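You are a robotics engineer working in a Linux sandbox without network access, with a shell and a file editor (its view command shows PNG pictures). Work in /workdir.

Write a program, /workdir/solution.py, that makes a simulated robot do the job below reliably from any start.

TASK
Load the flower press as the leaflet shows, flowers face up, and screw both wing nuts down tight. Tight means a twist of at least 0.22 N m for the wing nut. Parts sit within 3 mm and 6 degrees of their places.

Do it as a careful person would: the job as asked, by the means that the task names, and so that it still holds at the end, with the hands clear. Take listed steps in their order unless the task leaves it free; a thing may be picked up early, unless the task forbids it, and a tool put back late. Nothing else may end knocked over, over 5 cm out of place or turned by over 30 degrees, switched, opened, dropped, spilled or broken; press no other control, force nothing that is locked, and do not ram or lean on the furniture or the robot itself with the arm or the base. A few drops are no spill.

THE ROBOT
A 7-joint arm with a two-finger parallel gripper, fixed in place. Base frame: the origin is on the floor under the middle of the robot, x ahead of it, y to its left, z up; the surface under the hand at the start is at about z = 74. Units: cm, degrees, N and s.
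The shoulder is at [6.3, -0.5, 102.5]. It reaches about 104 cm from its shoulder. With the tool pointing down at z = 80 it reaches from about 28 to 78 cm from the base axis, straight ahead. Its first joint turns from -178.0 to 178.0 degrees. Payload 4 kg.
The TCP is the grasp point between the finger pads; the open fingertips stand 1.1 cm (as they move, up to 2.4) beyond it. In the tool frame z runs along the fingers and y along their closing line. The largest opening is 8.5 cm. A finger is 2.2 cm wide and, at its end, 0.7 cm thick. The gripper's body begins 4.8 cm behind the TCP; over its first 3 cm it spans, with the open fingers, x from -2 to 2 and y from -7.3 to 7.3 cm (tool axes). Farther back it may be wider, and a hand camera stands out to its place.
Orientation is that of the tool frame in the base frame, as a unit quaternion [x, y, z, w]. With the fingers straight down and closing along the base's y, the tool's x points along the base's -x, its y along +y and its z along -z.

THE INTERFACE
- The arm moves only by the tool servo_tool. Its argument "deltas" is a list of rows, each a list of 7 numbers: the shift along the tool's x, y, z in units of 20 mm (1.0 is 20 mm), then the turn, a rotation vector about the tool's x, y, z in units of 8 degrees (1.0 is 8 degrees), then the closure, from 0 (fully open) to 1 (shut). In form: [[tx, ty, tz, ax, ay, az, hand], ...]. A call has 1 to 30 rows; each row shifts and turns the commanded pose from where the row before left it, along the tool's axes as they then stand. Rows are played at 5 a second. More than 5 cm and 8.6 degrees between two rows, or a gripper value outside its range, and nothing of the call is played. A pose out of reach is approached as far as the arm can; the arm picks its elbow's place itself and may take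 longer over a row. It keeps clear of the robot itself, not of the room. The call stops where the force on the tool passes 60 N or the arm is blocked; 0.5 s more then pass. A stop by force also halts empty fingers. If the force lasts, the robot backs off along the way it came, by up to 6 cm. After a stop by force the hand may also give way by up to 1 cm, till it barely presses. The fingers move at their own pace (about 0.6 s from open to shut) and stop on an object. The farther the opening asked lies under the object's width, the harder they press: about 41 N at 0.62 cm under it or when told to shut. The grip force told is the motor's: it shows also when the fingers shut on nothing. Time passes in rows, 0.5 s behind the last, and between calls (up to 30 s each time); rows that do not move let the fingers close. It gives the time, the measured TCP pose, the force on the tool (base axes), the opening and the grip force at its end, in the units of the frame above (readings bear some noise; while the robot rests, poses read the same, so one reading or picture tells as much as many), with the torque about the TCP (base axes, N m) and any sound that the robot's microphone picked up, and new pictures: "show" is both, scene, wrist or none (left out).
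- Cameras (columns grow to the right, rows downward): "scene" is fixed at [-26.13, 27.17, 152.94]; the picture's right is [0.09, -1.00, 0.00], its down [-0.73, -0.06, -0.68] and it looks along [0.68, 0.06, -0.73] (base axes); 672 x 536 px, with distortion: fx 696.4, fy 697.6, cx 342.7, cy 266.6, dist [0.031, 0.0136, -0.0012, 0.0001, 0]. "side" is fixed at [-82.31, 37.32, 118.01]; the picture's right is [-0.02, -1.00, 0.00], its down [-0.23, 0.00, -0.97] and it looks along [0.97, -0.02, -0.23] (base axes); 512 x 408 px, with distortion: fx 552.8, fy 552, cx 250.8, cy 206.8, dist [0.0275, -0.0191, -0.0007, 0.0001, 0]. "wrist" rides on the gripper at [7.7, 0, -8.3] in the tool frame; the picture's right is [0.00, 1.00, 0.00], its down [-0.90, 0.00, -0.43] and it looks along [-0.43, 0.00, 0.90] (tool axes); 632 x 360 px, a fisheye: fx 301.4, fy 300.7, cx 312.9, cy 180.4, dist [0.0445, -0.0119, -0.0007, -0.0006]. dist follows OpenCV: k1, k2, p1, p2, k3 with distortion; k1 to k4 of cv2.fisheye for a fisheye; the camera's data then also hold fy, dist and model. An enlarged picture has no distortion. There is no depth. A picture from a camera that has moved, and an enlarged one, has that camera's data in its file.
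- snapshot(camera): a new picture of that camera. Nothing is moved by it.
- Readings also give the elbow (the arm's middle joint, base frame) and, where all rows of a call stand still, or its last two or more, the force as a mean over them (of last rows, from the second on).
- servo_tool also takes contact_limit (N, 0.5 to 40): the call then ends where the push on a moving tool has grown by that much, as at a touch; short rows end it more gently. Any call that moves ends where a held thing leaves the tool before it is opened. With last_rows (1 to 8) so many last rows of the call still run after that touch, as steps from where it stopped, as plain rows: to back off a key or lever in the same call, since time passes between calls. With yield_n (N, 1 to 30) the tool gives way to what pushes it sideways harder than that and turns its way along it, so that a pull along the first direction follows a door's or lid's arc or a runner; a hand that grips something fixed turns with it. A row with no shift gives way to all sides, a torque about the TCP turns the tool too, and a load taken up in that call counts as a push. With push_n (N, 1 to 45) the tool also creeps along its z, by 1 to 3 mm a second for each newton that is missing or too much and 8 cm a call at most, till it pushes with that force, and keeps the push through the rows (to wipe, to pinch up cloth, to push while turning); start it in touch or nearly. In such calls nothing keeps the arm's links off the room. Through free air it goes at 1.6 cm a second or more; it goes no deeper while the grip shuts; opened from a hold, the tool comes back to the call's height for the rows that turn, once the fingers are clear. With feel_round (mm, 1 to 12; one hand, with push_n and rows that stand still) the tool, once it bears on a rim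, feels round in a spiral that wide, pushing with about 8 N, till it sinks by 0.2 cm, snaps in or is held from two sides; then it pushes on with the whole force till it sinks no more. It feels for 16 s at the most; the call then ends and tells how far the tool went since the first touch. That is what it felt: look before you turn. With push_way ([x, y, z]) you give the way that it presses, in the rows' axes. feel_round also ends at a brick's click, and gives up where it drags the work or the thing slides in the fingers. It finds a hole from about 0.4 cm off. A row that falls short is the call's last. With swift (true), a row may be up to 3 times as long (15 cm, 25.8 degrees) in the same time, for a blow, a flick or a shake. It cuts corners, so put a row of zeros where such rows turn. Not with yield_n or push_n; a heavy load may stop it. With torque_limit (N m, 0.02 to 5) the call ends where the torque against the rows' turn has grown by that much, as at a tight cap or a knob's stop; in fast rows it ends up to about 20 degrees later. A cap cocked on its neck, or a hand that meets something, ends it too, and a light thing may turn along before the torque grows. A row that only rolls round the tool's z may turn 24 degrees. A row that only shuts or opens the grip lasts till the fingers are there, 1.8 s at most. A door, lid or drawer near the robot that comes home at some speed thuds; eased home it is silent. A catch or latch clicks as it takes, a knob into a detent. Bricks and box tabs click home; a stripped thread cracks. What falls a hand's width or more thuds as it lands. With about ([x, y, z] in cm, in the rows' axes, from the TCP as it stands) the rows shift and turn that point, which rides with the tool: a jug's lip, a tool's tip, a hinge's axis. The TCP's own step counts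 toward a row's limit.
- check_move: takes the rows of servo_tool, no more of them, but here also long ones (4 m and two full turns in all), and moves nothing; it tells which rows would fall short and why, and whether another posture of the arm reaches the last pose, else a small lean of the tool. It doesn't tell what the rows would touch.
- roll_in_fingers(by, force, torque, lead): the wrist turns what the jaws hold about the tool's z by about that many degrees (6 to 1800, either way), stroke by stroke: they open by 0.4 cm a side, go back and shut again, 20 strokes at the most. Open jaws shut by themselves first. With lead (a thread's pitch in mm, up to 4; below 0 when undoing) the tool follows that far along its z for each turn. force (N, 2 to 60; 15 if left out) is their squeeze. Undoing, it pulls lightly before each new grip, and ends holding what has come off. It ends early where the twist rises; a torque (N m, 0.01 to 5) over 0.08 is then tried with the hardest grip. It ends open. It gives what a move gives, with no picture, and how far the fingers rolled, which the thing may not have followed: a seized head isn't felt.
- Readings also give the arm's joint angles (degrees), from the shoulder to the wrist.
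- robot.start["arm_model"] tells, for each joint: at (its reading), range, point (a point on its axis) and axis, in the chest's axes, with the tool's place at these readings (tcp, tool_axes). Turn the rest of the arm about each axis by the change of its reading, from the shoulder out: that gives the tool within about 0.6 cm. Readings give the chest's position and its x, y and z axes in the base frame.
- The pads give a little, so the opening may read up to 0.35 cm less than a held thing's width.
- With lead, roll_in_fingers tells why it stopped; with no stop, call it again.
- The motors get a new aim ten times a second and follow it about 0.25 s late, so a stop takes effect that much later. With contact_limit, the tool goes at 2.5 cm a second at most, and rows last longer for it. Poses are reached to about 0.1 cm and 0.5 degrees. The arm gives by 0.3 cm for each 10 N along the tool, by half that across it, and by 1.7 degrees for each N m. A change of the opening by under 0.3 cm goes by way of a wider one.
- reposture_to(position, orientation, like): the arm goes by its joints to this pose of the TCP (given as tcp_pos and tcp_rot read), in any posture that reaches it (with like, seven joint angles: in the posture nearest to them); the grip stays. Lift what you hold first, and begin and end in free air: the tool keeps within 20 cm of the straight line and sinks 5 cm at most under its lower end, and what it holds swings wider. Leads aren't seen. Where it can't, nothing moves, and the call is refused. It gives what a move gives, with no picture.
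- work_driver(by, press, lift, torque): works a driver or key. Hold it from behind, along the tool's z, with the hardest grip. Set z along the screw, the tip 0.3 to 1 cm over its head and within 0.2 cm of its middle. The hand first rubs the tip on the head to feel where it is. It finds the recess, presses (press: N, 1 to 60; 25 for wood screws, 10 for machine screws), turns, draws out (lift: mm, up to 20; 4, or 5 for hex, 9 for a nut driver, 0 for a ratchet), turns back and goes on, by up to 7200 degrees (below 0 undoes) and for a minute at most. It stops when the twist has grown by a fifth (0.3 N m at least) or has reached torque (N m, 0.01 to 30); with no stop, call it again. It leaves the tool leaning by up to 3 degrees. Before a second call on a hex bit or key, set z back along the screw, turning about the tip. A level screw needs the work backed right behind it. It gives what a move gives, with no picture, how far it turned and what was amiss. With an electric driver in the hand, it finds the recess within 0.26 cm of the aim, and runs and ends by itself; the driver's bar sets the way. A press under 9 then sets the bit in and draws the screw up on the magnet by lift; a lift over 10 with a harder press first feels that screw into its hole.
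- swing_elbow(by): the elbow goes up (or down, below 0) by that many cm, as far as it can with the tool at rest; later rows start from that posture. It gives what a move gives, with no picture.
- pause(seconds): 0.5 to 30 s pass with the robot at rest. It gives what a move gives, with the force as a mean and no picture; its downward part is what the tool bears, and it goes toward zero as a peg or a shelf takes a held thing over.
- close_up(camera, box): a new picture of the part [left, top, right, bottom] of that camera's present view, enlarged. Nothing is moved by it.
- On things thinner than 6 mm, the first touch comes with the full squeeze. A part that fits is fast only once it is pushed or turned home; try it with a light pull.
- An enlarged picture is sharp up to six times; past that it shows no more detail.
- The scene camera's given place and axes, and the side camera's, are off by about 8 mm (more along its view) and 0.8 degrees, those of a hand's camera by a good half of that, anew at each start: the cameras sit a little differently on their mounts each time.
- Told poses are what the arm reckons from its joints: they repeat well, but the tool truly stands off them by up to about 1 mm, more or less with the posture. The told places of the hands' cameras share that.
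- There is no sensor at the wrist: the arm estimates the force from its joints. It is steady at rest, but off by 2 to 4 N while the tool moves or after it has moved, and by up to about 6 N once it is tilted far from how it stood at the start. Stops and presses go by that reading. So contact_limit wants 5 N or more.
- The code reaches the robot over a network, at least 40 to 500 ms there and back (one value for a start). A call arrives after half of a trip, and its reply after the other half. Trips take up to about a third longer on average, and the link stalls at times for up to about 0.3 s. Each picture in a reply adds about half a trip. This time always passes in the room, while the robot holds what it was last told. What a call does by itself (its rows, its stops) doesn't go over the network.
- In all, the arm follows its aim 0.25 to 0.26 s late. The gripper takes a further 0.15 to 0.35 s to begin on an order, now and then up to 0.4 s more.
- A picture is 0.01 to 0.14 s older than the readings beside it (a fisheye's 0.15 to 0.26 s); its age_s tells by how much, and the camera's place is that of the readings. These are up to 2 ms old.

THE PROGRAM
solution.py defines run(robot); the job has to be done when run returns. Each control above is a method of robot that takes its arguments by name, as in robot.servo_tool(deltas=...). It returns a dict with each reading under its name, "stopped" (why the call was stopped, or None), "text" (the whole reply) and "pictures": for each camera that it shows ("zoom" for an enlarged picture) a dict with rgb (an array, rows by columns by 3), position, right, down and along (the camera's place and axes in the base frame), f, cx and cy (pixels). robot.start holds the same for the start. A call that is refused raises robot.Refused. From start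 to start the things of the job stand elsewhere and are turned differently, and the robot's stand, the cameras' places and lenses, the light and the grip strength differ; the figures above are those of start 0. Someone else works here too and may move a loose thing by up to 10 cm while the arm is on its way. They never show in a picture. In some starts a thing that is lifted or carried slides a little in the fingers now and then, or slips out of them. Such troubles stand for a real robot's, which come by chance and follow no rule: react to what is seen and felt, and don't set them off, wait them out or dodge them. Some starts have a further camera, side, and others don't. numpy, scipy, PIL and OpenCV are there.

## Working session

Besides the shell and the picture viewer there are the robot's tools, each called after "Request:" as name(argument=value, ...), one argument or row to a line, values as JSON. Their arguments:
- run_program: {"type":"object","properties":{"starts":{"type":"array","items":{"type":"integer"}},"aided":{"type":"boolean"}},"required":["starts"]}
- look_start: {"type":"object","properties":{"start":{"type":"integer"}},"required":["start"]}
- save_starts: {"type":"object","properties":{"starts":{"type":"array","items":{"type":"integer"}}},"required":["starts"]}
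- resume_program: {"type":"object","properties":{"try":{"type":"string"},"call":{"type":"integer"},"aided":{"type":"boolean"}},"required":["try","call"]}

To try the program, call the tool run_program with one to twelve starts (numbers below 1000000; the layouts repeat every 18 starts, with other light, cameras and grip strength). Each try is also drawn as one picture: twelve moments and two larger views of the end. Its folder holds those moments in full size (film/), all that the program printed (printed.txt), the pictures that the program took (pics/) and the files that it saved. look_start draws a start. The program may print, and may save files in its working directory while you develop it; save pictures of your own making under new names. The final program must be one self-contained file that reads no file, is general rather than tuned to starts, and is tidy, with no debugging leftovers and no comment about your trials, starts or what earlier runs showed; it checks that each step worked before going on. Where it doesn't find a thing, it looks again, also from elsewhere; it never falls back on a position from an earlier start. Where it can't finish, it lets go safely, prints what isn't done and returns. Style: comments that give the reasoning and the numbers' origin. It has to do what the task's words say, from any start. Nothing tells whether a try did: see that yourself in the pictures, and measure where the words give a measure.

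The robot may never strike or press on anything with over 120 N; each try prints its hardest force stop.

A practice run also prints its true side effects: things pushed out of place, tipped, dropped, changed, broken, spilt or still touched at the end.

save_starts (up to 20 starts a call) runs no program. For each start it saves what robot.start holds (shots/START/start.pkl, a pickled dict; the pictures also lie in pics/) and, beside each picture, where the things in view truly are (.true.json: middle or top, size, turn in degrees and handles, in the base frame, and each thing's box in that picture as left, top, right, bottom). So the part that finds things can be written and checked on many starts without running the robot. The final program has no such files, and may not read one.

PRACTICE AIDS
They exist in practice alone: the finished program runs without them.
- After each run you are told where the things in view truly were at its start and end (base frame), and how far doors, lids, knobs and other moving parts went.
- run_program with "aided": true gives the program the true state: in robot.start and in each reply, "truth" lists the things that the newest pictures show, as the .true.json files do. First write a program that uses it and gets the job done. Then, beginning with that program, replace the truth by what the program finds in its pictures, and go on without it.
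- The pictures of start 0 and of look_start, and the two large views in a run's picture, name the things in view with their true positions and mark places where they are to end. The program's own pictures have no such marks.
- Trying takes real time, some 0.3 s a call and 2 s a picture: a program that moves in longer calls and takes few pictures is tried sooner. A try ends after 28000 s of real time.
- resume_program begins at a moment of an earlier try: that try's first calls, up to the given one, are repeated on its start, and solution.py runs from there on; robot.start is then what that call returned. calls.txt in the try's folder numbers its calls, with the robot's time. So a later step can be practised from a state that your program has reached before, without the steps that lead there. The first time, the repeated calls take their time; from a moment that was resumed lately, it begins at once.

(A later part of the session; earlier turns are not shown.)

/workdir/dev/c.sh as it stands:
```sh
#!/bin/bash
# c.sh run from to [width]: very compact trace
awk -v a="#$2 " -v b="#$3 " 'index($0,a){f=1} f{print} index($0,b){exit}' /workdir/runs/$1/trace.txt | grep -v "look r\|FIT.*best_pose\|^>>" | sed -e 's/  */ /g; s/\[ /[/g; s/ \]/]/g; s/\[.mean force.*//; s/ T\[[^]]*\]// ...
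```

Request:
run_program(
  starts=[62,73,74,75,76,77,78,79,80,81,82,83],
)

```text
start 62: the program ran to its end; ended at 2489 s after 1085 calls; force stops 0; side effects: none; picture: runs/037_start62/film.png
truly, at the start (base frame, cm): felt pad middle [17.8, 39.0, 76.2], turned -45.0 degrees; yellow flower card middle [55.3, 12.9, 76.1], turned -45.0 degrees; felt pad middle [23.5, 44.7, 76.2], turned -45.0 degrees; blue flower card middle [49.6, 7.2, 76.1], turned -45.0 degrees; felt pad middle [29.1, 50.3, 76.2], turned -45.0 degrees; pink flower card middle [61.0, 18.5, 76.1], turned -45.0 degrees; felt pad middle [34.8, 56.0, 76.2], turned -45.0 degrees; press lid middle [66.6, 24.2, 76.5], turned -45.0 degrees; rubber buffer middle [36.0, 25.7, 75.6], turned 16.0 degrees; washer middle [37.6, 31.0, 76.2], turned 135.0 degrees; rubber buffer middle [48.4, 45.0, 75.6], turned 128.0 degrees; washer middle [41.6, 27.0, 76.2], turned 135.0 degrees; wing nut middle [49.3, 22.6, 76.1], turned 77.0 degrees; wing nut middle [54.0, 26.5, 76.1], turned 11.0 degrees; press base middle [46.3, 35.7, 78.5], turned -45.0 degrees; press board middle [49.9, 39.2, 75.1], turned -45.0 degrees
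truly, at the end (base frame, cm): felt pad middle [46.3, 35.6, 78.5], turned -45.0 degrees; yellow flower card middle [50.8, 38.6, 75.8], turned -43.0 degrees; felt pad middle [46.4, 35.7, 77.9], turned -45.0 degrees; blue flower card middle [46.4, 35.7, 77.5], turned -45.0 degrees; felt pad middle [46.4, 35.7, 76.8], turned -44.0 degrees; pink flower card middle [46.4, 35.7, 78.2], turned -45.0 degrees; felt pad middle [46.4, 35.7, 77.2], turned -44.0 degrees; press lid middle [46.4, 35.7, 79.2], turned -45.0 degrees; rubber buffer middle [36.0, 25.7, 75.6], turned 16.0 degrees; washer middle [37.6, 31.0, 76.2], turned 135.0 degrees; rubber buffer middle [48.7, 45.3, 75.6], turned 125.0 degrees; washer middle [41.6, 27.0, 76.2], turned 135.0 degrees; wing nut middle [49.3, 22.6, 76.1], turned 77.0 degrees; wing nut middle [54.0, 26.5, 76.1], turned 11.0 degrees; press base middle [46.4, 35.7, 78.5], turned -45.0 degrees; press board middle [49.9, 39.2, 75.1], turned -45.0 degrees
#80 Trying again: the yellow card has slipped from the fingers.
#100 Trying again: there was no room to take the yellow card.
#119 Trying again: there was no room to take the yellow card.
#162 Trying again: there was no room to take the yellow card.
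#182 Trying again: there was no room to take the yellow card.
#201 Trying again: there was no room to take the yellow card.
#240 Trying again: the felt pad does not go onto the studs.
#307 Trying again: the felt pad does not go onto the studs.
#368 Trying again: the felt pad does not go onto the studs.
#451 Trying again: the felt pad does not go onto the studs.
#514 Trying again: the felt pad does not go onto the studs.
#691 Trying again: the lid does not lie on its seat.
#730 Trying again: the lid does not lie on its seat.
#770 Trying again: the lid does not lie on its seat.
#843 Trying again: the lid does not lie on its seat.
#886 Trying again: the lid does not lie on its seat.
#926 Trying again: the lid does not lie on its seat.
#990 Trying again: the lid does not lie on its seat.
#1043 Trying again: the lid does not lie on its seat.
#1084 Stopped: the lid does not lie on its seat. Not done: lid, buffer, buffer, washer, washer, wing nut, wing nut.
#1085 end cpu 769

start 73: the program ran to its end; ended at 942 s after 504 calls; force stops 0; side effects: none; picture: runs/037_start73/film.png
truly, at the start (base frame, cm): felt pad middle [24.9, 39.0, 76.2], turned -45.0 degrees; yellow flower card middle [62.4, 12.9, 76.1], turned -45.0 degrees; felt pad middle [30.5, 44.7, 76.2], turned -45.0 degrees; blue flower card middle [56.7, 7.2, 76.1], turned -45.0 degrees; felt pad middle [36.2, 50.3, 76.2], turned -45.0 degrees; pink flower card middle [68.0, 18.5, 76.1], turned -45.0 degrees; felt pad middle [41.9, 56.0, 76.2], turned -45.0 degrees; press lid middle [73.7, 24.2, 76.5], turned -45.0 degrees; rubber buffer middle [50.7, 45.7, 75.6], turned 125.0 degrees; washer middle [44.7, 31.0, 76.2], turned 135.0 degrees; rubber buffer middle [60.5, 39.0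, 75.6], turned -86.0 degrees; washer middle [48.6, 27.0, 76.2], turned 135.0 degrees; wing nut middle [36.2, 30.8, 76.1], turned -176.0 degrees; wing nut middle [73.4, 10.3, 76.1], turned -140.0 degrees; press base middle [53.4, 35.7, 78.5], turned -45.0 degrees; press board middle [56.9, 39.2, 75.1], turned -45.0 degrees
truly, at the end (base frame, cm): felt pad middle [53.6, 35.7, 78.9], turned -45.0 degrees; yellow flower card middle [53.5, 35.7, 77.1], turned -45.0 degrees; felt pad middle [53.4, 35.7, 78.2], turned -45.0 degrees; blue flower card middle [53.5, 35.8, 77.8], turned -45.0 degrees; felt pad middle [53.4, 35.8, 76.8], turned -45.0 degrees; pink flower card middle [53.4, 35.7, 78.5], turned -45.0 degrees; felt pad middle [53.4, 35.7, 77.5], turned -45.0 degrees; press lid middle [53.6, 35.7, 79.6], turned -45.0 degrees; rubber buffer middle [49.3, 39.9, 80.5], turned 107.0 degrees; washer middle [49.3, 39.9, 81.0], turned 131.0 degrees; rubber buffer middle [57.7, 31.6, 80.5], turned -62.0 degrees; washer middle [57.7, 31.6, 81.0], turned 132.0 degrees; wing nut middle [49.3, 39.9, 82.0], turned -54.0 degrees; wing nut middle [57.6, 31.6, 82.0], turned -64.0 degrees; press base middle [53.4, 35.7, 78.5], turned -45.0 degrees; press board middle [56.9, 39.3, 75.1], turned -45.0 degrees
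#503 The press is loaded and both wing nuts are tight.
#504 end cpu 152

start 74: the program ran to its end; ended at 1012 s after 514 calls; force stops 0; side effects: none; picture: runs/037_start74/film.png
truly, at the start (base frame, cm): felt pad middle [21.4, 49.6, 76.2], turned -45.0 degrees; yellow flower card middle [58.8, 23.5, 76.1], turned -45.0 degrees; felt pad middle [27.0, 55.3, 76.2], turned -45.0 degrees; blue flower card middle [53.2, 17.8, 76.1], turned -45.0 degrees; felt pad middle [32.7, 61.0, 76.2], turned -45.0 degrees; pink flower card middle [64.5, 29.1, 76.1], turned -45.0 degrees; felt pad middle [38.3, 66.6, 76.2], turned -45.0 degrees; press lid middle [70.1, 34.8, 76.5], turned -45.0 degrees; rubber buffer middle [29.1, 39.4, 75.6], turned -154.0 degrees; washer middle [41.2, 41.6, 76.2], turned 135.0 degrees; rubber buffer middle [58.8, 37.8, 75.6], turned 142.0 degrees; washer middle [45.1, 37.6, 76.2], turned 135.0 degrees; wing nut middle [35.1, 43.0, 76.1], turned -60.0 degrees; wing nut middle [47.0, 57.7, 76.1], turned 132.0 degrees
truly, at the end (base frame, cm): felt pad middle [49.8, 46.4, 78.9], turned -45.0 degrees; yellow flower card middle [49.9, 46.3, 77.1], turned -45.0 degrees; felt pad middle [50.0, 46.4, 78.2], turned -45.0 degrees; blue flower card middle [49.8, 46.4, 77.8], turned -45.0 degrees; felt pad middle [49.9, 46.3, 76.8], turned -45.0 degrees; pink flower card middle [49.8, 46.4, 78.5], turned -45.0 degrees; felt pad middle [49.9, 46.4, 77.5], turned -45.0 degrees; press lid middle [49.9, 46.4, 79.6], turned -45.0 degrees; rubber buffer middle [54.1, 42.3, 80.5], turned -153.0 degrees; washer middle [45.7, 50.6, 81.0], turned 139.0 degrees; rubber buffer middle [45.7, 50.6, 80.5], turned 129.0 degrees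; washer middle [54.1, 42.3, 81.0], turned 138.0 degrees; wing nut middle [54.1, 42.2, 82.0], turned -61.0 degrees; wing nut middle [45.7, 50.5, 82.0], turned 127.0 degrees; press base middle [49.9, 46.4, 78.5], turned -45.0 degrees; press board middle [53.4, 49.9, 75.1], turned -45.0 degrees
#513 The press is loaded and both wing nuts are tight.
#514 end cpu 147

start 75: the program ran to its end; ended at 1124 s after 536 calls; force stops 0; side effects: none; picture: runs/037_start75/film.png
truly, at the start (base frame, cm): felt pad middle [14.3, 49.6, 76.2], turned -45.0 degrees; yellow flower card middle [51.8, 23.5, 76.1], turned -45.0 degrees; felt pad middle [19.9, 55.3, 76.2], turned -45.0 degrees; blue flower card middle [46.1, 17.8, 76.1], turned -45.0 degrees; felt pad middle [25.6, 61.0, 76.2], turned -45.0 degrees; pink flower card middle [57.4, 29.1, 76.1], turned -45.0 degrees; felt pad middle [31.3, 66.6, 76.2], turned -45.0 degrees; press lid middle [63.1, 34.8, 76.5], turned -45.0 degrees; rubber buffer middle [45.5, 31.6, 75.6], turned -67.0 degrees; washer middle [34.1, 41.6, 76.2], turned 135.0 degrees; rubber buffer middle [31.5, 25.8, 74.4], turned -35.0 degrees; washer middle [38.0, 37.6, 76.2], turned 135.0 degrees; wing nut middle [26.7, 29.9, 74.9], turned -17.0 degrees; wing nut middle [22.1, 34.8, 75.1], turned 25.0 degrees; press base middle [42.8, 46.3, 78.5], turned -45.0 degrees; press board middle [46.3, 49.9, 75.1], turned -45.0 degrees
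truly, at the end (base frame, cm): felt pad middle [42.8, 46.4, 78.9], turned -45.0 degrees; yellow flower card middle [42.8, 46.4, 77.1], turned -45.0 degrees; felt pad middle [42.8, 46.4, 78.2], turned -45.0 degrees; blue flower card middle [42.8, 46.4, 77.8], turned -45.0 degrees; felt pad middle [42.8, 46.3, 76.8], turned -45.0 degrees; pink flower card middle [42.7, 46.4, 78.5], turned -45.0 degrees; felt pad middle [42.8, 46.3, 77.5], turned -45.0 degrees; press lid middle [42.7, 46.4, 79.6], turned -45.0 degrees; rubber buffer middle [38.6, 50.5, 80.5], turned -83.0 degrees; washer middle [38.6, 50.5, 81.0], turned 125.0 degrees; rubber buffer middle [46.9, 42.3, 80.5], turned -40.0 degrees; washer middle [47.0, 42.3, 81.0], turned 130.0 degrees; wing nut middle [38.6, 50.5, 82.0], turned 42.0 degrees; wing nut middle [47.0, 42.2, 82.0], turned 146.0 degrees; press base middle [42.8, 46.4, 78.5], turned -45.0 degrees; press board middle [46.3, 49.9, 75.1], turned -45.0 degrees
#535 The press is loaded and both wing nuts are tight.
#536 end cpu 155

start 76: the program ran to its end; ended at 1118 s after 500 calls; force stops 0; side effects: none; picture: runs/037_start76/film.png
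truly, at the start (base frame, cm): felt pad middle [17.8, 39.0, 76.2], turned -45.0 degrees; yellow flower card middle [55.3, 12.9, 76.1], turned -45.0 degrees; felt pad middle [23.5, 44.7, 76.2], turned -45.0 degrees; blue flower card middle [49.6, 7.2, 76.1], turned -45.0 degrees; felt pad middle [29.1, 50.3, 76.2], turned -45.0 degrees; pink flower card middle [61.0, 18.5, 76.1], turned -45.0 degrees; felt pad middle [34.8, 56.0, 76.2], turned -45.0 degrees; press lid middle [66.6, 24.2, 76.5], turned -45.0 degrees; rubber buffer middle [57.4, 36.6, 75.6], turned -126.0 degrees; washer middle [37.6, 31.0, 76.2], turned 135.0 degrees; rubber buffer middle [52.5, 37.5, 75.6], turned 160.0 degrees; washer middle [41.6, 27.0, 76.2], turned 135.0 degrees; wing nut middle [34.9, 40.6, 76.1], turned -51.0 degrees; wing nut middle [25.6, 27.2, 76.1], turned 89.0 degrees; press base middle [46.3, 35.7, 78.5], turned -45.0 degrees; press board middle [49.9, 39.2, 75.1], turned -45.0 degrees
truly, at the end (base frame, cm): felt pad middle [46.3, 35.8, 78.9], turned -45.0 degrees; yellow flower card middle [46.2, 35.8, 77.1], turned -45.0 degrees; felt pad middle [46.3, 35.9, 78.2], turned -45.0 degrees; blue flower card middle [46.3, 35.8, 77.8], turned -45.0 degrees; felt pad middle [46.3, 35.9, 76.8], turned -45.0 degrees; pink flower card middle [46.3, 35.9, 78.5], turned -45.0 degrees; felt pad middle [46.4, 35.8, 77.5], turned -45.0 degrees; press lid middle [46.3, 35.9, 79.6], turned -45.0 degrees; rubber buffer middle [50.5, 31.6, 80.5], turned -126.0 degrees; washer middle [42.2, 39.9, 81.0], turned 130.0 degrees; rubber buffer middle [42.2, 39.9, 80.5], turned 149.0 degrees; washer middle [50.5, 31.6, 81.0], turned 130.0 degrees; wing nut middle [42.1, 39.9, 82.0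], turned 27.0 degrees; wing nut middle [50.5, 31.6, 82.0], turned 107.0 degrees; press base middle [46.3, 35.8, 78.5], turned -45.0 degrees; press board middle [49.8, 39.3, 75.1], turned -45.0 degrees
#499 The press is loaded and both wing nuts are tight.
#500 end cpu 147

start 77: the program ran to its end; ended at 968 s after 509 calls; force stops 0; side effects: none; picture: runs/037_start77/film.png
truly, at the start (base frame, cm): felt pad middle [28.4, 35.5, 76.2], turned -45.0 degrees; yellow flower card middle [65.9, 9.3, 76.1], turned -45.0 degrees; felt pad middle [34.1, 41.2, 76.2], turned -45.0 degrees; blue flower card middle [60.2, 3.7, 76.1], turned -45.0 degrees; felt pad middle [39.7, 46.8, 76.2], turned -45.0 degrees; pink flower card middle [71.6, 15.0, 76.1], turned -45.0 degrees; felt pad middle [45.4, 52.5, 76.2], turned -45.0 degrees; press lid middle [77.2, 20.6, 76.5], turned -45.0 degrees; rubber buffer middle [49.1, 39.3, 75.6], turned -25.0 degrees; washer middle [48.2, 27.4, 76.2], turned 135.0 degrees; rubber buffer middle [52.8, 19.2, 75.6], turned 145.0 degrees; washer middle [52.2, 23.5, 76.2], turned 135.0 degrees; wing nut middle [37.7, 24.8, 76.1], turned -141.0 degrees; wing nut middle [38.7, 18.0, 74.9], turned -85.0 degrees
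truly, at the end (base frame, cm): felt pad middle [57.0, 32.2, 78.9], turned -45.0 degrees; yellow flower card middle [57.0, 32.1, 77.1], turned -45.0 degrees; felt pad middle [57.0, 32.2, 78.2], turned -45.0 degrees; blue flower card middle [57.0, 32.2, 77.8], turned -45.0 degrees; felt pad middle [57.0, 32.1, 76.8], turned -44.0 degrees; pink flower card middle [56.9, 32.2, 78.5], turned -45.0 degrees; felt pad middle [57.0, 32.2, 77.5], turned -45.0 degrees; press lid middle [57.0, 32.2, 79.6], turned -45.0 degrees; rubber buffer middle [52.8, 36.3, 80.5], turned -23.0 degrees; washer middle [52.8, 36.3, 81.0], turned 125.0 degrees; rubber buffer middle [61.2, 28.1, 80.5], turned 136.0 degrees; washer middle [61.2, 28.1, 81.0], turned 153.0 degrees; wing nut middle [52.8, 36.4, 82.0], turned -67.0 degrees; wing nut middle [61.1, 28.1, 82.0], turned 25.0 degrees; press base middle [57.0, 32.2, 78.5], turned -45.0 degrees; press board middle [60.5, 35.7, 75.1], turned -45.0 degrees
#508 The press is loaded and both wing nuts are tight.
#509 end cpu 149

start 78: the program ran to its end; ended at 1123 s after 563 calls; force stops 0; side effects: none; picture: runs/037_start78/film.png
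truly, at the start (base frame, cm): felt pad middle [24.9, 32.0, 76.2], turned -45.0 degrees; yellow flower card middle [62.4, 5.8, 76.1], turned -45.0 degrees; felt pad middle [30.5, 37.6, 76.2], turned -45.0 degrees; blue flower card middle [56.7, 0.1, 76.1], turned -45.0 degrees; felt pad middle [36.2, 43.3, 76.2], turned -45.0 degrees; pink flower card middle [68.0, 11.5, 76.1], turned -45.0 degrees; felt pad middle [41.9, 48.9, 76.2], turned -45.0 degrees; press lid middle [73.7, 17.1, 76.5], turned -45.0 degrees; rubber buffer middle [54.6, 12.7, 75.6], turned 134.0 degrees; washer middle [44.7, 23.9, 76.2], turned 135.0 degrees; rubber buffer middle [45.5, 15.5, 75.6], turned -54.0 degrees; washer middle [48.6, 19.9, 76.2], turned 135.0 degrees; wing nut middle [42.8, 31.2, 76.1], turned 18.0 degrees; wing nut middle [45.5, 10.5, 76.1], turned -46.0 degrees; press base middle [53.4, 28.6, 78.5], turned -45.0 degrees; press board middle [56.9, 32.2, 75.1], turned -45.0 degrees
truly, at the end (base frame, cm): felt pad middle [53.5, 28.7, 78.9], turned -45.0 degrees; yellow flower card middle [53.5, 28.7, 77.1], turned -45.0 degrees; felt pad middle [53.4, 28.7, 78.2], turned -45.0 degrees; blue flower card middle [53.5, 28.6, 77.8], turned -46.0 degrees; felt pad middle [53.5, 28.6, 76.8], turned -45.0 degrees; pink flower card middle [53.4, 28.7, 78.5], turned -45.0 degrees; felt pad middle [53.5, 28.7, 77.5], turned -45.0 degrees; press lid middle [53.5, 28.7, 79.6], turned -45.0 degrees; rubber buffer middle [57.6, 24.5, 80.5], turned 124.0 degrees; washer middle [49.3, 32.9, 81.0], turned 147.0 degrees; rubber buffer middle [49.3, 32.8, 80.5], turned -58.0 degrees; washer middle [57.6, 24.5, 81.0], turned 147.0 degrees; wing nut middle [49.3, 32.9, 82.0],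 turned 112.0 degrees; wing nut middle [57.6, 24.5, 82.0], turned -37.0 degrees; press base middle [53.4, 28.7, 78.5], turned -45.0 degrees; press board middle [56.9, 32.2, 75.1], turned -45.0 degrees
#166 Trying again: the arm stopped short (stopped in row 9: the held thing left the tool; the commanded pose is now the measured one).
#562 The press is loaded and both wing nuts are tight.
#563 end cpu 184

start 79: the program ran to its end; ended at 1188 s after 538 calls; force stops 0; side effects: none; picture: runs/037_start79/film.png
truly, at the start (base frame, cm): felt pad middle [24.9, 39.0, 76.2], turned -45.0 degrees; yellow flower card middle [62.4, 12.9, 76.1], turned -45.0 degrees; felt pad middle [30.5, 44.7, 76.2], turned -45.0 degrees; blue flower card middle [56.7, 7.2, 76.1], turned -45.0 degrees; felt pad middle [36.2, 50.3, 76.2], turned -45.0 degrees; pink flower card middle [68.0, 18.5, 76.1], turned -45.0 degrees; felt pad middle [41.9, 56.0, 76.2], turned -45.0 degrees; press lid middle [73.7, 24.2, 76.5], turned -45.0 degrees; rubber buffer middle [43.6, 36.3, 75.6], turned -9.0 degrees; washer middle [44.7, 31.0, 76.2], turned 135.0 degrees; rubber buffer middle [46.7, 15.8, 75.6], turned -81.0 degrees; washer middle [48.6, 27.0, 76.2], turned 135.0 degrees; wing nut middle [57.1, 24.3, 76.1], turned -115.0 degrees; wing nut middle [48.1, 8.5, 74.9], turned 149.0 degrees; press base middle [53.4, 35.7, 78.5], turned -45.0 degrees; press board middle [56.9, 39.2, 75.1], turned -45.0 degrees
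truly, at the end (base frame, cm): felt pad middle [53.4, 35.8, 78.9], turned -45.0 degrees; yellow flower card middle [53.4, 35.9, 77.1], turned -45.0 degrees; felt pad middle [53.5, 35.8, 78.2], turned -45.0 degrees; blue flower card middle [53.5, 35.8, 77.8], turned -45.0 degrees; felt pad middle [53.4, 35.9, 76.8], turned -45.0 degrees; pink flower card middle [53.4, 35.8, 78.5], turned -45.0 degrees; felt pad middle [53.4, 35.8, 77.5], turned -45.0 degrees; press lid middle [53.4, 35.8, 79.6], turned -45.0 degrees; rubber buffer middle [49.3, 40.0, 80.5], turned -12.0 degrees; washer middle [49.3, 40.0, 81.0], turned 123.0 degrees; rubber buffer middle [57.6, 31.7, 80.5], turned -84.0 degrees; washer middle [57.6, 31.7, 81.0], turned 127.0 degrees; wing nut middle [49.2, 40.0, 82.0], turned -68.0 degrees; wing nut middle [57.6, 31.6, 82.0], turned -157.0 degrees; press base middle [53.4, 35.8, 78.5], turned -45.0 degrees; press board middle [56.9, 39.3, 75.1], turned -45.0 degrees
#234 Trying again: the buffer is no longer where it was.
#537 The press is loaded and both wing nuts are tight.
#538 end cpu 154

start 80: the program ran to its end; ended at 1328 s after 556 calls; force stops 0; side effects: none; picture: runs/037_start80/film.png
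truly, at the start (base frame, cm): felt pad middle [17.8, 39.0, 76.2], turned -45.0 degrees; yellow flower card middle [55.3, 12.9, 76.1], turned -45.0 degrees; felt pad middle [23.5, 44.7, 76.2], turned -45.0 degrees; blue flower card middle [49.6, 7.2, 76.1], turned -45.0 degrees; felt pad middle [29.1, 50.3, 76.2], turned -45.0 degrees; pink flower card middle [61.0, 18.5, 76.1], turned -45.0 degrees; felt pad middle [34.8, 56.0, 76.2], turned -45.0 degrees; press lid middle [66.6, 24.2, 76.5], turned -45.0 degrees; rubber buffer middle [36.0, 25.7, 75.6], turned 16.0 degrees; washer middle [37.6, 31.0, 76.2], turned 135.0 degrees; rubber buffer middle [48.4, 45.0, 75.6], turned 128.0 degrees; washer middle [41.6, 27.0, 76.2], turned 135.0 degrees; wing nut middle [49.3, 22.6, 76.1], turned 77.0 degrees; wing nut middle [54.0, 26.5, 76.1], turned 11.0 degrees; press base middle [46.3, 35.7, 78.5], turned -45.0 degrees
truly, at the end (base frame, cm): felt pad middle [46.3, 35.8, 78.9], turned -45.0 degrees; yellow flower card middle [46.3, 35.9, 77.1], turned -45.0 degrees; felt pad middle [46.3, 35.8, 78.2], turned -45.0 degrees; blue flower card middle [46.3, 35.8, 77.8], turned -45.0 degrees; felt pad middle [46.3, 35.8, 76.8], turned -45.0 degrees; pink flower card middle [46.4, 35.9, 78.5], turned -45.0 degrees; felt pad middle [46.3, 35.8, 77.5], turned -45.0 degrees; press lid middle [46.4, 35.8, 79.6], turned -45.0 degrees; rubber buffer middle [50.5, 31.7, 80.5], turned -6.0 degrees; washer middle [42.2, 40.0, 81.0], turned 127.0 degrees; rubber buffer middle [42.2, 40.0, 80.5], turned 118.0 degrees; washer middle [50.5, 31.7, 81.0], turned 128.0 degrees; wing nut middle [50.5, 31.6, 82.0], turned 128.0 degrees; wing nut middle [42.1, 39.9, 82.0], turned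 32.0 degrees; press base middle [46.3, 35.8, 78.5], turned -45.0 degrees; press board middle [49.9, 39.3, 75.1], turned -45.0 degrees
#165 Trying again: the arm stopped short (stopped in row 10: the held thing left the tool; the commanded pose is now the measured one).
#555 The press is loaded and both wing nuts are tight.
#556 end cpu 177

start 81: the program ran to its end; ended at 1036 s after 541 calls; force stops 0; side effects: none; picture: runs/037_start81/film.png
truly, at the start (base frame, cm): felt pad middle [17.8, 53.2, 76.2], turned -45.0 degrees; yellow flower card middle [55.3, 27.0, 76.1], turned -45.0 degrees; felt pad middle [23.5, 58.8, 76.2], turned -45.0 degrees; blue flower card middle [49.6, 21.4, 76.1], turned -45.0 degrees; felt pad middle [29.1, 64.5, 76.2], turned -45.0 degrees; pink flower card middle [61.0, 32.7, 76.1], turned -45.0 degrees; felt pad middle [34.8, 70.1, 76.2], turned -45.0 degrees; press lid middle [66.6, 38.3, 76.5], turned -45.0 degrees; rubber buffer middle [58.7, 49.6, 75.6], turned 128.0 degrees; washer middle [37.6, 45.1, 76.2], turned 135.0 degrees; rubber buffer middle [26.7, 45.0, 75.6], turned -173.0 degrees; washer middle [41.6, 41.2, 76.2], turned 135.0 degrees; wing nut middle [45.0, 61.7, 76.1], turned -26.0 degrees; wing nut middle [41.2, 35.5, 76.1], turned 169.0 degrees; press base middle [46.3, 49.9, 78.5], turned -45.0 degrees
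truly, at the end (base frame, cm): felt pad middle [46.3, 49.8, 78.9], turned -45.0 degrees; yellow flower card middle [46.3, 49.8, 77.1], turned -44.0 degrees; felt pad middle [46.3, 49.8, 78.2], turned -44.0 degrees; blue flower card middle [46.3, 49.8, 77.8], turned -44.0 degrees; felt pad middle [46.3, 49.8, 76.8], turned -44.0 degrees; pink flower card middle [46.4, 49.9, 78.5], turned -44.0 degrees; felt pad middle [46.3, 49.8, 77.5], turned -44.0 degrees; press lid middle [46.3, 49.9, 79.6], turned -44.0 degrees; rubber buffer middle [42.1, 54.0, 80.5], turned 110.0 degrees; washer middle [42.1, 54.0, 81.0], turned 135.0 degrees; rubber buffer middle [50.5, 45.8, 80.5], turned -172.0 degrees; washer middle [50.5, 45.8, 81.0], turned 141.0 degrees; wing nut middle [42.1, 54.0, 82.0], turned 44.0 degrees; wing nut middle [50.5, 45.8, 82.0], turned -44.0 degrees; press base middle [46.3, 49.9, 78.5], turned -44.0 degrees; press board middle [49.9, 53.4, 75.1], turned -45.0 degrees
#540 The press is loaded and both wing nuts are tight.
#541 end cpu 150

start 82: the program ran to its end; ended at 1102 s after 491 calls; force stops 0; side effects: none; picture: runs/037_start82/film.png
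truly, at the start (base frame, cm): felt pad middle [17.8, 53.2, 76.2], turned -45.0 degrees; yellow flower card middle [55.3, 27.0, 76.1], turned -45.0 degrees; felt pad middle [23.5, 58.8, 76.2], turned -45.0 degrees; blue flower card middle [49.6, 21.4, 76.1], turned -45.0 degrees; felt pad middle [29.1, 64.5, 76.2], turned -45.0 degrees; pink flower card middle [61.0, 32.7, 76.1], turned -45.0 degrees; felt pad middle [34.8, 70.1, 76.2], turned -45.0 degrees; press lid middle [66.6, 38.3, 76.5], turned -45.0 degrees; rubber buffer middle [40.0, 37.2, 75.6], turned 58.0 degrees; washer middle [37.6, 45.1, 76.2], turned 135.0 degrees; rubber buffer middle [35.9, 48.4, 75.6], turned -167.0 degrees; washer middle [41.6, 41.2, 76.2], turned 135.0 degrees; wing nut middle [39.5, 26.4, 76.1], turned -109.0 degrees; wing nut middle [25.2, 38.0, 74.5], turned -67.0 degrees; press base middle [46.3, 49.9, 78.5], turned -45.0 degrees; press board middle [49.9, 53.4, 75.1], turned -45.0 degrees
truly, at the end (base frame, cm): felt pad middle [46.3, 49.8, 78.9], turned -45.0 degrees; yellow flower card middle [46.3, 49.9, 77.1], turned -44.0 degrees; felt pad middle [46.3, 49.9, 78.2], turned -44.0 degrees; blue flower card middle [46.3, 49.9, 77.8], turned -44.0 degrees; felt pad middle [46.4, 49.9, 76.8], turned -45.0 degrees; pink flower card middle [46.3, 49.8, 78.5], turned -45.0 degrees; felt pad middle [46.4, 49.9, 77.5], turned -44.0 degrees; press lid middle [46.3, 49.8, 79.6], turned -45.0 degrees; rubber buffer middle [50.6, 45.7, 80.5], turned 67.0 degrees; washer middle [42.1, 54.0, 81.0], turned 121.0 degrees; rubber buffer middle [42.1, 54.0, 80.5], turned -158.0 degrees; washer middle [50.6, 45.7, 81.0], turned 143.0 degrees; wing nut middle [42.2, 54.0, 82.0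], turned -42.0 degrees; wing nut middle [25.3, 38.8, 74.6], turned -80.0 degrees; press base middle [46.4, 49.9, 78.5], turned -45.0 degrees; press board middle [49.9, 53.4, 75.1], turned -45.0 degrees
#430 Trying again: the fingers did not close on the wing nut.
#439 Trying again: the arm stopped short (None).
#445 Trying again: the arm stopped short (None).
#453 Trying again: the arm stopped short (None).
#461 Trying again: the arm stopped short (None).
#469 Trying again: the arm stopped short (None).
#475 Trying again: the arm stopped short (None).
#483 Trying again: the arm stopped short (None).
#491 Stopped: the arm stopped short (None). Not done: wing nut.
#491 end cpu 144

start 83: the program ran to its end; ended at 1175 s after 548 calls; force stops 0; side effects: none; picture: runs/037_start83/film.png
truly, at the start (base frame, cm): felt pad middle [21.4, 28.4, 76.2], turned -45.0 degrees; yellow flower card middle [58.8, 2.3, 76.1], turned -45.0 degrees; felt pad middle [27.0, 34.1, 76.2], turned -45.0 degrees; blue flower card middle [53.2, -3.4, 76.1], turned -45.0 degrees; felt pad middle [32.7, 39.7, 76.2], turned -45.0 degrees; pink flower card middle [64.5, 7.9, 76.1], turned -45.0 degrees; felt pad middle [38.3, 45.4, 76.2], turned -45.0 degrees; press lid middle [70.1, 13.6, 76.5], turned -45.0 degrees; rubber buffer middle [59.0, 17.2, 75.6], turned 139.0 degrees; washer middle [41.2, 20.4, 76.2], turned 135.0 degrees; rubber buffer middle [42.7, 3.0, 75.6], turned -13.0 degrees; washer middle [45.1, 16.4, 76.2], turned 135.0 degrees; wing nut middle [37.5, 12.2, 76.1], turned 40.0 degrees; wing nut middle [30.4, 12.4, 75.1], turned 45.0 degrees
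truly, at the end (base frame, cm): felt pad middle [49.8, 25.2, 78.9], turned -45.0 degrees; yellow flower card middle [49.8, 25.1, 77.1], turned -45.0 degrees; felt pad middle [49.8, 25.2, 78.2], turned -45.0 degrees; blue flower card middle [49.9, 25.2, 77.8], turned -45.0 degrees; felt pad middle [49.8, 25.1, 76.8], turned -45.0 degrees; pink flower card middle [49.8, 25.2, 78.5], turned -45.0 degrees; felt pad middle [50.0, 25.1, 77.5], turned -45.0 degrees; press lid middle [49.8, 25.2, 79.6], turned -45.0 degrees; rubber buffer middle [45.7, 29.3, 80.5], turned 121.0 degrees; washer middle [45.7, 29.3, 81.0], turned 133.0 degrees; rubber buffer middle [54.1, 21.1, 80.5], turned -22.0 degrees; washer middle [54.1, 21.1, 81.0], turned 131.0 degrees; wing nut middle [45.7, 29.3, 82.0], turned 121.0 degrees; wing nut middle [54.1, 21.0, 82.0], turned 109.0 degrees; press base middle [49.9, 25.2, 78.5], turned -45.0 degrees; press board middle [53.4, 28.6, 75.1], turned -45.0 degrees
#164 Trying again: the pink card has slipped from the fingers.
#225 Trying again: the buffer has slipped from the fingers.
#547 The press is loaded and both wing nuts are tight.
#548 end cpu 161
```

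```bash
cd /workdir; dev/c.sh 037_start82 420 456 210 | head -70
```

```text
 #420 grip n=1 p[42.13, 54.07, 83.69] F[0.6, 0.8, 0.2] gap 1.33 30.5 
 #421 roll_by n=18 {'torque_limit': 0.4} p[42.15, 54.07, 83.7] F[-1.0, 0.0, -0.6] gap 1.25 31.1 stopped in row 4: the torque grew by the amount asked
 #422 grip n=1 p[42.2, 54.05, 83.68] F[0.1, 0.1, -0.6] gap 4.52 0.1 
FIT 145 find_nut wing nut share 0.90 at [-5.85 0.06 5.87] yaw -176.76 tilt 0.37 moved [-0.02 0.02 0.07] [0.4 0. 2.7]
FIT 146 find_nut wing nut share 0.92 at [-5.85 0.06 5.87] yaw -176.77 tilt 0.38 moved [0.05 -0.09 -0.13] [0.4 0. 0.6]
 #424 follow n=4 p[42.21, 54.1, 87.75] F[0.4, -0.2, -0.5] gap 4.56 0.0 
GRASP wing nut w 3.44 open 4.54 tool [-7.05 -24.68 1.03] yaw 67.15 tilt 124.00 roll 87 in hand [0.32 0. 2.67] yaw 90.00 tilt 119.48 next 2.5
 #425 grip n=1 p[42.21, 54.09, 87.71] F[0.6, -0.5, -0.2] gap 4.56 0.0 
 #426 follow n=20 p[21.69, 36.35, 77.69] F[0.8, 3.1, -0.1] gap 4.52 0.0 
FIT 147 take wing nut share 0.73 at [-6.26 -22.59 -0.12] yaw -22.89 tilt 116.20 moved [-0.15 -0.03 0.06] [-0.3 0.2 2.9]
FIT 148 take wing nut share 0.86 at [-6.23 -22.60 -0.08] yaw -19.26 tilt 117.49 moved [-0.00 -0.00 0.10] [1. -0.4 -6.2]
 #428 follow n=11 {'contact_limit': 7} p[23.68, 37.05, 76.34] F[-0.1, 2.7, -1.0] gap 4.56 0.1 
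 #429 settle n=3 p[23.8, 37.08, 76.25] F[0.6, 3.2, -0.6] gap 4.56 0.1 
 #430 grip n=1 p[23.87, 37.01, 76.37] F[0.4, 0.2, 3.4] gap 2.15 0.0 
!! take: the fingers did not close on the wing nut
!! fit_next: the fingers did not close on the wing nut
PRINT Trying again: the fingers did not close on the wing nut.
 #431 follow n=13 p[21.68, 37.13, 89.93] F[1.1, 1.6, -1.3] gap 2.11 0.1 
 #432 grip n=1 p[21.66, 37.1, 89.92] F[0.9, 3.0, -0.3] gap 8.46 0.1 
 #433 follow n=14 p[49.3, 44.3, 88.8] F[-1.6, -1.0, -0.3] gap 8.46 0.1 
 #435 follow n=6 p[49.34, 44.32, 91.28] F[0.0, 0.8, -2.4] gap 8.46 0.0 
 #436 grip n=1 p[49.34, 44.32, 91.28] F[0.0, 1.0, -2.1] gap 8.46 0.1 
 #437 follow n=7 p[41.39, 44.88, 98.09] F[0.6, 0.7, -0.2] gap 8.46 0.1 
 #439 follow n=16 p[44.97, 41.86, 98.04] F[0.1, 0.3, 0.4] gap 8.46 0.1 ['out of reach, approached as far as the arm can: row 6 (row 6: joint 6, 7 at its end (1 is at the shoulder); short by 0.4 cm and 3.0 degre
!! try_again: the arm stopped short (None)
PRINT Trying again: the arm stopped short (None).
 #440 grip n=1 p[44.96, 41.87, 98.06] F[0.6, 0.2, -0.4] gap 8.46 0.1 
 #441 follow n=11 p[45.02, 41.75, 97.92] F[-0.1, 0.6, -1.4] gap 8.46 0.0 ['out of reach, approached as far as the arm can: row 1 (row 1: joint 6, 7 at its end (1 is at the shoulder); short by 0.8 cm and 4.0 deg
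 #442 grip n=1 p[45.02, 41.76, 97.95] F[-0.2, 0.2, -0.8] gap 8.46 0.0 
 #443 follow n=9 p[41.39, 39.19, 98.11] F[-0.3, 0.5, -0.3] gap 8.46 0.0 
 #445 follow n=16 p[45.25, 35.95, 98.07] F[-1.5, 1.3, 0.1] gap 8.46 0.0 ['out of reach, approached as far as the arm can: row 7 (row 7: joint 6, 7 at its end (1 is at the shoulder); short by 1.0 cm and 8.0 degr
!! try_again: the arm stopped short (None)
PRINT Trying again: the arm stopped short (None).
 #446 grip n=1 p[45.23, 35.97, 98.11] F[-1.0, 1.1, -0.1] gap 8.46 0.0 
 #447 follow n=21 p[49.27, 47.17, 88.78] F[-0.1, 0.1, -0.2] gap 8.46 0.1 
 #449 follow n=6 p[49.23, 47.14, 91.32] F[-0.6, 0.3, -2.8] gap 8.46 0.0 
 #450 grip n=1 p[49.23, 47.14, 91.3] F[-0.2, 0.3, -2.8] gap 8.46 0.0 
 #451 follow n=16 p[40.69, 49.83, 98.1] F[0.9, -0.1, -1.4] gap 8.46 0.0 
 #453 follow n=16 p[43.98, 47.05, 98.01] F[-0.1, 1.1, 0.4] gap 8.46 0.2 ['out of reach, approached as far as the arm can: row 6 (row 6: joint 7 at its end (1 is at the shoulder); short by 0.7 cm and 6.0 degrees
!! try_again: the arm stopped short (None)
PRINT Trying again: the arm stopped short (None).
 #454 grip n=1 p[43.99, 47.05, 98.06] F[-0.5, 1.6, -0.3] gap 8.46 0.0 
 #455 follow n=20 p[49.22, 47.24, 88.81] F[-0.6, 0.7, 1.0] gap 8.46 0.1 
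```

```bash
cd /workdir && dev/c.sh 037_start62 66 225 170 | grep -v "gap 8.5\|settle\|^!!" | head -60; grep -c . runs/037_start62/trace.txt
```

```text
 #66 follow n=15 {'contact_limit': 7} p[46.33, 35.53, 78.72] F[-0.5, -0.8, 1.7] gap 5.0 6.4 
 #67 grip n=1 p[46.33, 35.53, 78.72] F[-0.4, -0.7, 1.9] gap 6.16 0.0 
 #68 follow n=7 p[46.41, 35.48, 81.69] F[-0.6, -0.4, -0.7] gap 6.16 0.1 
FIT 60 check_seated other share 0.87 at [0.06 -0.01 -0.00] yaw 0.00 tilt 0.00 moved [0.00 -0.01 0.] [0. 0. 0.1]
FIT 61 check_seated felt pad share 0.87 at [0.07 -0.05 1.35] yaw 0.28 tilt 0.27 moved [-0.01 -0.03 -0.04] [0. -0.3 0.3]
LOOKS [5.00 -0.00 0.01 0.]
GRASP yellow card w 5.00 open 6.10 tool [22.47 -9.80 2.51] yaw -179.97 tilt 180.00 roll -120 in hand [0. -0. 1.69] yaw -180.00 tilt 180.00 next 0.0
 #72 grip n=1 p[47.72, 34.25, 88.8] F[1.0, 0.7, 0.3] gap 6.12 0.1 
 #73 follow n=10 p[55.21, 12.72, 80.73] F[-0.8, 0.9, -0.2] gap 6.12 0.1 
FIT 62 take yellow card share 1.00 at [22.47 -9.74 0.81] yaw -0.01 tilt 0.22 moved [0.04 0.03 -0.00] [-0.1 -0.2 -0.]
FIT 63 take yellow card share 1.00 at [22.47 -9.74 0.81] yaw -0.01 tilt 0.22 moved [-0.00 -0.01 -0.00] [-0.1 -0.2 -0.]
 #75 follow n=12 {'contact_limit': 7} p[55.36, 12.9, 77.7] F[-0.8, 0.1, 1.1] gap 6.12 0.0 
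 #78 grip n=1 p[55.31, 12.87, 77.66] F[-0.6, -0.8, 0.8] gap 5.0 2.9 
 #79 follow n=5 p[55.28, 12.88, 79.12] F[-0.4, -0.9, 0.5] gap 5.0 3.1 
 #80 follow n=21 p[46.52, 35.5, 84.83] F[0.1, -0.5, 0.3] gap 4.84 0.2 stopped in row 19: the held thing left the tool
PRINT Trying again: the yellow card has slipped from the fingers.
 #81 follow n=7 p[46.53, 35.45, 90.05] F[0.9, 0.0, -0.7] gap 4.84 0.0 
FIT 64 check_seated other share 0.74 at [0.10 -0.06 -0.00] yaw 0.03 tilt 0.00 moved [-0.01 -0.06 0.] [0. 0. 0.]
FIT 65 check_seated yellow card share 0.56 at [0.13 -0.07 1.58] yaw 0.14 tilt 0.28 moved [0.01 -0.03 -0.20] [0.1 0.3 0.1]
LOOKS [4.82 0.04 0.16 0.1]
GRASP none [1.16 0.84 4.30] yaw -0.02 tilt 69.38
PRINT Trying again: there was no room to take the yellow card.
FIT 66 check_seated other share 0.75 at [0.09 -0.05 -0.00] yaw 0.44 tilt 0.00 moved [0.00 0.01 0.] [0. 0. 0.4]
FIT 67 check_seated yellow card share 0.88 at [0.06 -0.05 1.55] yaw 0.26 tilt 0.25 moved [-0.02 0.01 -0.23] [0. -0.2 -0.2]
LOOKS [4.91 0.15 0.31 0.1]
GRASP none [1.26 1.26 3.72] yaw -1.26 tilt 68.12
PRINT Trying again: there was no room to take the yellow card.
FIT 68 check_seated other share 0.78 at [0.05 -0.04 -0.00] yaw 0.50 tilt 0.00 moved [-0.02 0.03 0.] [0. 0. 0.1]
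FIT 69 check_seated yellow card share 0.84 at [0.02 -0.13 1.53] yaw 0.24 tilt 0.06 moved [-0.07 -0.04 -0.25] [0. -0.1 -0.3]
LOOKS [4.92 0.15 0.32 0.1]
GRASP none [1.16 0.99 4.19] yaw -0.00 tilt 72.96
PRINT Trying again: there was no room to take the yellow card.
FIT 112 check_seated other share 0.81 at [0.05 -0.04 -0.00] yaw 0.50 tilt 0.00 moved [0.00 0.00 0.] [0. 0. 0.]
FIT 113 check_seated yellow card share 0.85 at [0.02 -0.12 1.52] yaw 0.25 tilt 0.10 moved [-0.08 -0.03 -0.26] [0. -0.1 -0.2]
LOOKS [4.92 0.16 0.30 0.1]
GRASP none [1.52 1.19 4.16] yaw -0.49 tilt 68.18
PRINT Trying again: there was no room to take the yellow card.
FIT 114 check_seated other share 0.73 at [0.09 -0.04 -0.00] yaw 0.05 tilt 0.00 moved [0.02 -0.03 0.] [0. 0. -0.5]
FIT 115 check_seated yellow card share 0.64 at [0.14 -0.04 1.62] yaw -0.01 tilt 0.49 moved [0.03 -0.03 -0.17] [0.1 0.5 -0.1]
LOOKS [4.74 0.03 0.13 0.1]
GRASP none [1.29 0.86 4.14] yaw 0.30 tilt 69.24
PRINT Trying again: there was no room to take the yellow card.
FIT 116 check_seated other share 0.87 at [0.05 -0.00 -0.00] yaw 0.03 tilt 0.00 moved [0. 0.05 0.] [0. 0. -0.]
FIT 117 check_seated yellow card share 0.78 at [0.07 -0.03 1.66] yaw 0.09 tilt 0.45 moved [0.00 -0.03 -0.12] [0.1 0.4 0.1]
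LOOKS [4.81 0.11 0.31 0.1]
GRASP felt pad w 5.00 open 6.10 tool [-22.47 6.18 2.47] yaw 179.89 tilt 180.00 roll -72 in hand [-0. 0. 1.69] yaw -180.00 tilt 180.00 next 0.0
 #205 grip n=1 p[47.77, 34.08, 88.69] F[-1.6, -0.8, 0.1] gap 6.12 0.1 
 #206 follow n=10 p[34.85, 55.95, 80.62] F[0.1, 0.5, -0.1] gap 6.12 0.0 
FIT 118 take felt pad share 0.96 at [-22.48 6.27 0.80] yaw -0.01 tilt 0.23 moved [0.05 0.07 0.02] [-0.1 -0.2 0.1]
FIT 119 take felt pad share 0.96 at [-22.48 6.27 0.80] yaw -0.01 tilt 0.23 moved [0.00 0.02 -0.04] [-0.1 -0.2 0.1]
 #208 follow n=12 {'contact_limit': 7} p[34.89, 55.96, 77.78] F[0.9, 0.7, 0.7] gap 6.12 0.1 
 #211 grip n=1 p[34.83, 55.95, 77.63] F[0.9, 1.1, 0.4] gap 5.0 5.3 
 #212 follow n=5 p[34.8, 55.95, 79.1] F[-0.4, -0.2, -1.2] gap 5.0 5.9 
 #213 follow n=20 p[46.34, 35.67, 84.76] F[0.2, 0.8, 0.8] gap 5.0 5.1 
FIT 120 look_in_hand felt pad share 0.94 at [-0.01 0.06 7.95] yaw -0.43 tilt 0.79 moved [0.01 0.02 0.02] [1. -0.2 -0.2]
 #215 follow n=4 p[46.34, 35.49, 83.87] F[1.2, 0.6, 0.4] gap 5.0 5.5 
 #217 follow n=11 {'contact_limit': 6} p[46.39, 35.57, 83.46] F[1.2, -0.1, 0.4] gap 5.0 5.3 stopped in row 5: the force on the tool changed by as much as was asked
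 #218 follow n=7 p[46.33, 35.54, 85.45] F[-0.1, 0.6, -0.9] gap 5.0 5.3 
 #219 follow n=6 p[46.42, 35.62, 84.83] F[-0.7, -0.9, -0.4] gap 5.0 5.0 
FIT 121 look_in_hand felt pad share 0.87 at [0.07 0.07 7.99] yaw 0.59 tilt 0.24 moved [0.00 -0.01 -0.00] [0.1 -0.1 0.1]
1920
```

```bash
cd /workdir && ls runs/037_start62/views | sed -n 18,34p | tr '\n' ' '; python3 dev/vm.py 037_start62 3 520 85 88 90 94 96 103 2>&1 | tail -3; cat dev/vm.py; grep -n "^   #4[23][0-9] " runs/037_start82/trace.txt | grep -o "#4[0-9]* \|j\[[^]]*\]" | tr '\n' ' '; grep "#439 " runs/037_start82/trace.txt | cut -c1-900
```

```text
0038.pkl 0040.pkl 0042.pkl 0044.pkl 0046.pkl 0049.pkl 0055.pkl 0059.pkl 0062.pkl 0065.pkl 0071.pkl 0074.pkl 0084.pkl 0088.pkl 0090.pkl 0092.pkl 0094.pkl     im=pickle.load(open(f'/workdir/runs/{run}/views/{int(n):04d}.pkl','rb'))['rgb'][:,:,::-1]; im=cv2.resize(im,(w,w),interpolation=cv2.INTER_AREA); cv2.putText(im,n,(4,14),0,.5,(0,255,255)); ims.append(im)
                   ~~~~^^^^^^^^^^^^^^^^^^^^^^^^^^^^^^^^^^^^^^^^^^^^^^^^^^^^
FileNotFoundError: [Errno 2] No such file or directory: '/workdir/runs/037_start62/views/0085.pkl'
# vm.py run cols width n... : montage of saved views -> tmp/m.png
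import sys,pickle,cv2,numpy as np
run,c,w=sys.argv[1],int(sys.argv[2]),int(sys.argv[3]); ims=[]
for n in sys.argv[4:]:
    im=pickle.load(open(f'/workdir/runs/{run}/views/{int(n):04d}.pkl','rb'))['rgb'][:,:,::-1]; im=cv2.resize(im,(w,w),interpolation=cv2.INTER_AREA); cv2.putText(im,n,(4,14),0,.5,(0,255,255)); ims.append(im)
ims+=[ims[0]*0]*(-len(ims)%c); cv2.imwrite('/workdir/tmp/m.png',np.vstack([np.hstack(ims[i:i+c]) for i in range(0,len(ims),c)]))
#420  j[-67, 51, 61, 85, 62] #421  j[-64, 50, 58, 84, 37] #422  j[-64, 50, 58, 84, 37] #423  #424  j[-65, 47, 56, 88, 39] #425  j[-65, 47, 57, 88, 39] #426  j[61, 139, 15, -14, -114] #427  #428  j[61, 143, 11, -30, -117] #429  j[61, 142, 11, -29, -117] #430  j[61, 142, 11, -29, -117] #431  j[-16, 142, -80, -65, -1] #432  j[-16, 143, -80, -65, -1] #433  j[-63, 57, -127, -85, 153] #434  #435  j[-64, 55, -128, -88, 154] #436  j[-64, 55, -128, -88, 154] #437  j[-67, 61, -132, -91, 145] #438  #439  j[-114, 61, -93, -117, 176]    #439 t990.1 follow n=16  p[44.97, 41.86, 98.04] F[0.1, 0.3, 0.4] T[0.13, -0.04, -0.02] gap 8.46 0.1 j[-114, 61, -93, -117, 176]  ['out of reach, approached as far as the arm can: row 6 (row 6: joint 6, 7 at its end (1 is at the shoulder); short by 0.4 cm and 3.0 degrees)']
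```

```bash
cd /workdir && python3 dev/vm.py 037_start62 3 500 84 88 92 96 103 204 2>&1 | tail -1; ls runs/037_start62/views | sed -n 34,44p | tr '\n' ' '
```

```text
0094.pkl 0096.pkl 0098.pkl 0100.pkl 0103.pkl 0107.pkl 0109.pkl 0111.pkl 0113.pkl 0115.pkl 0117.pkl 
```

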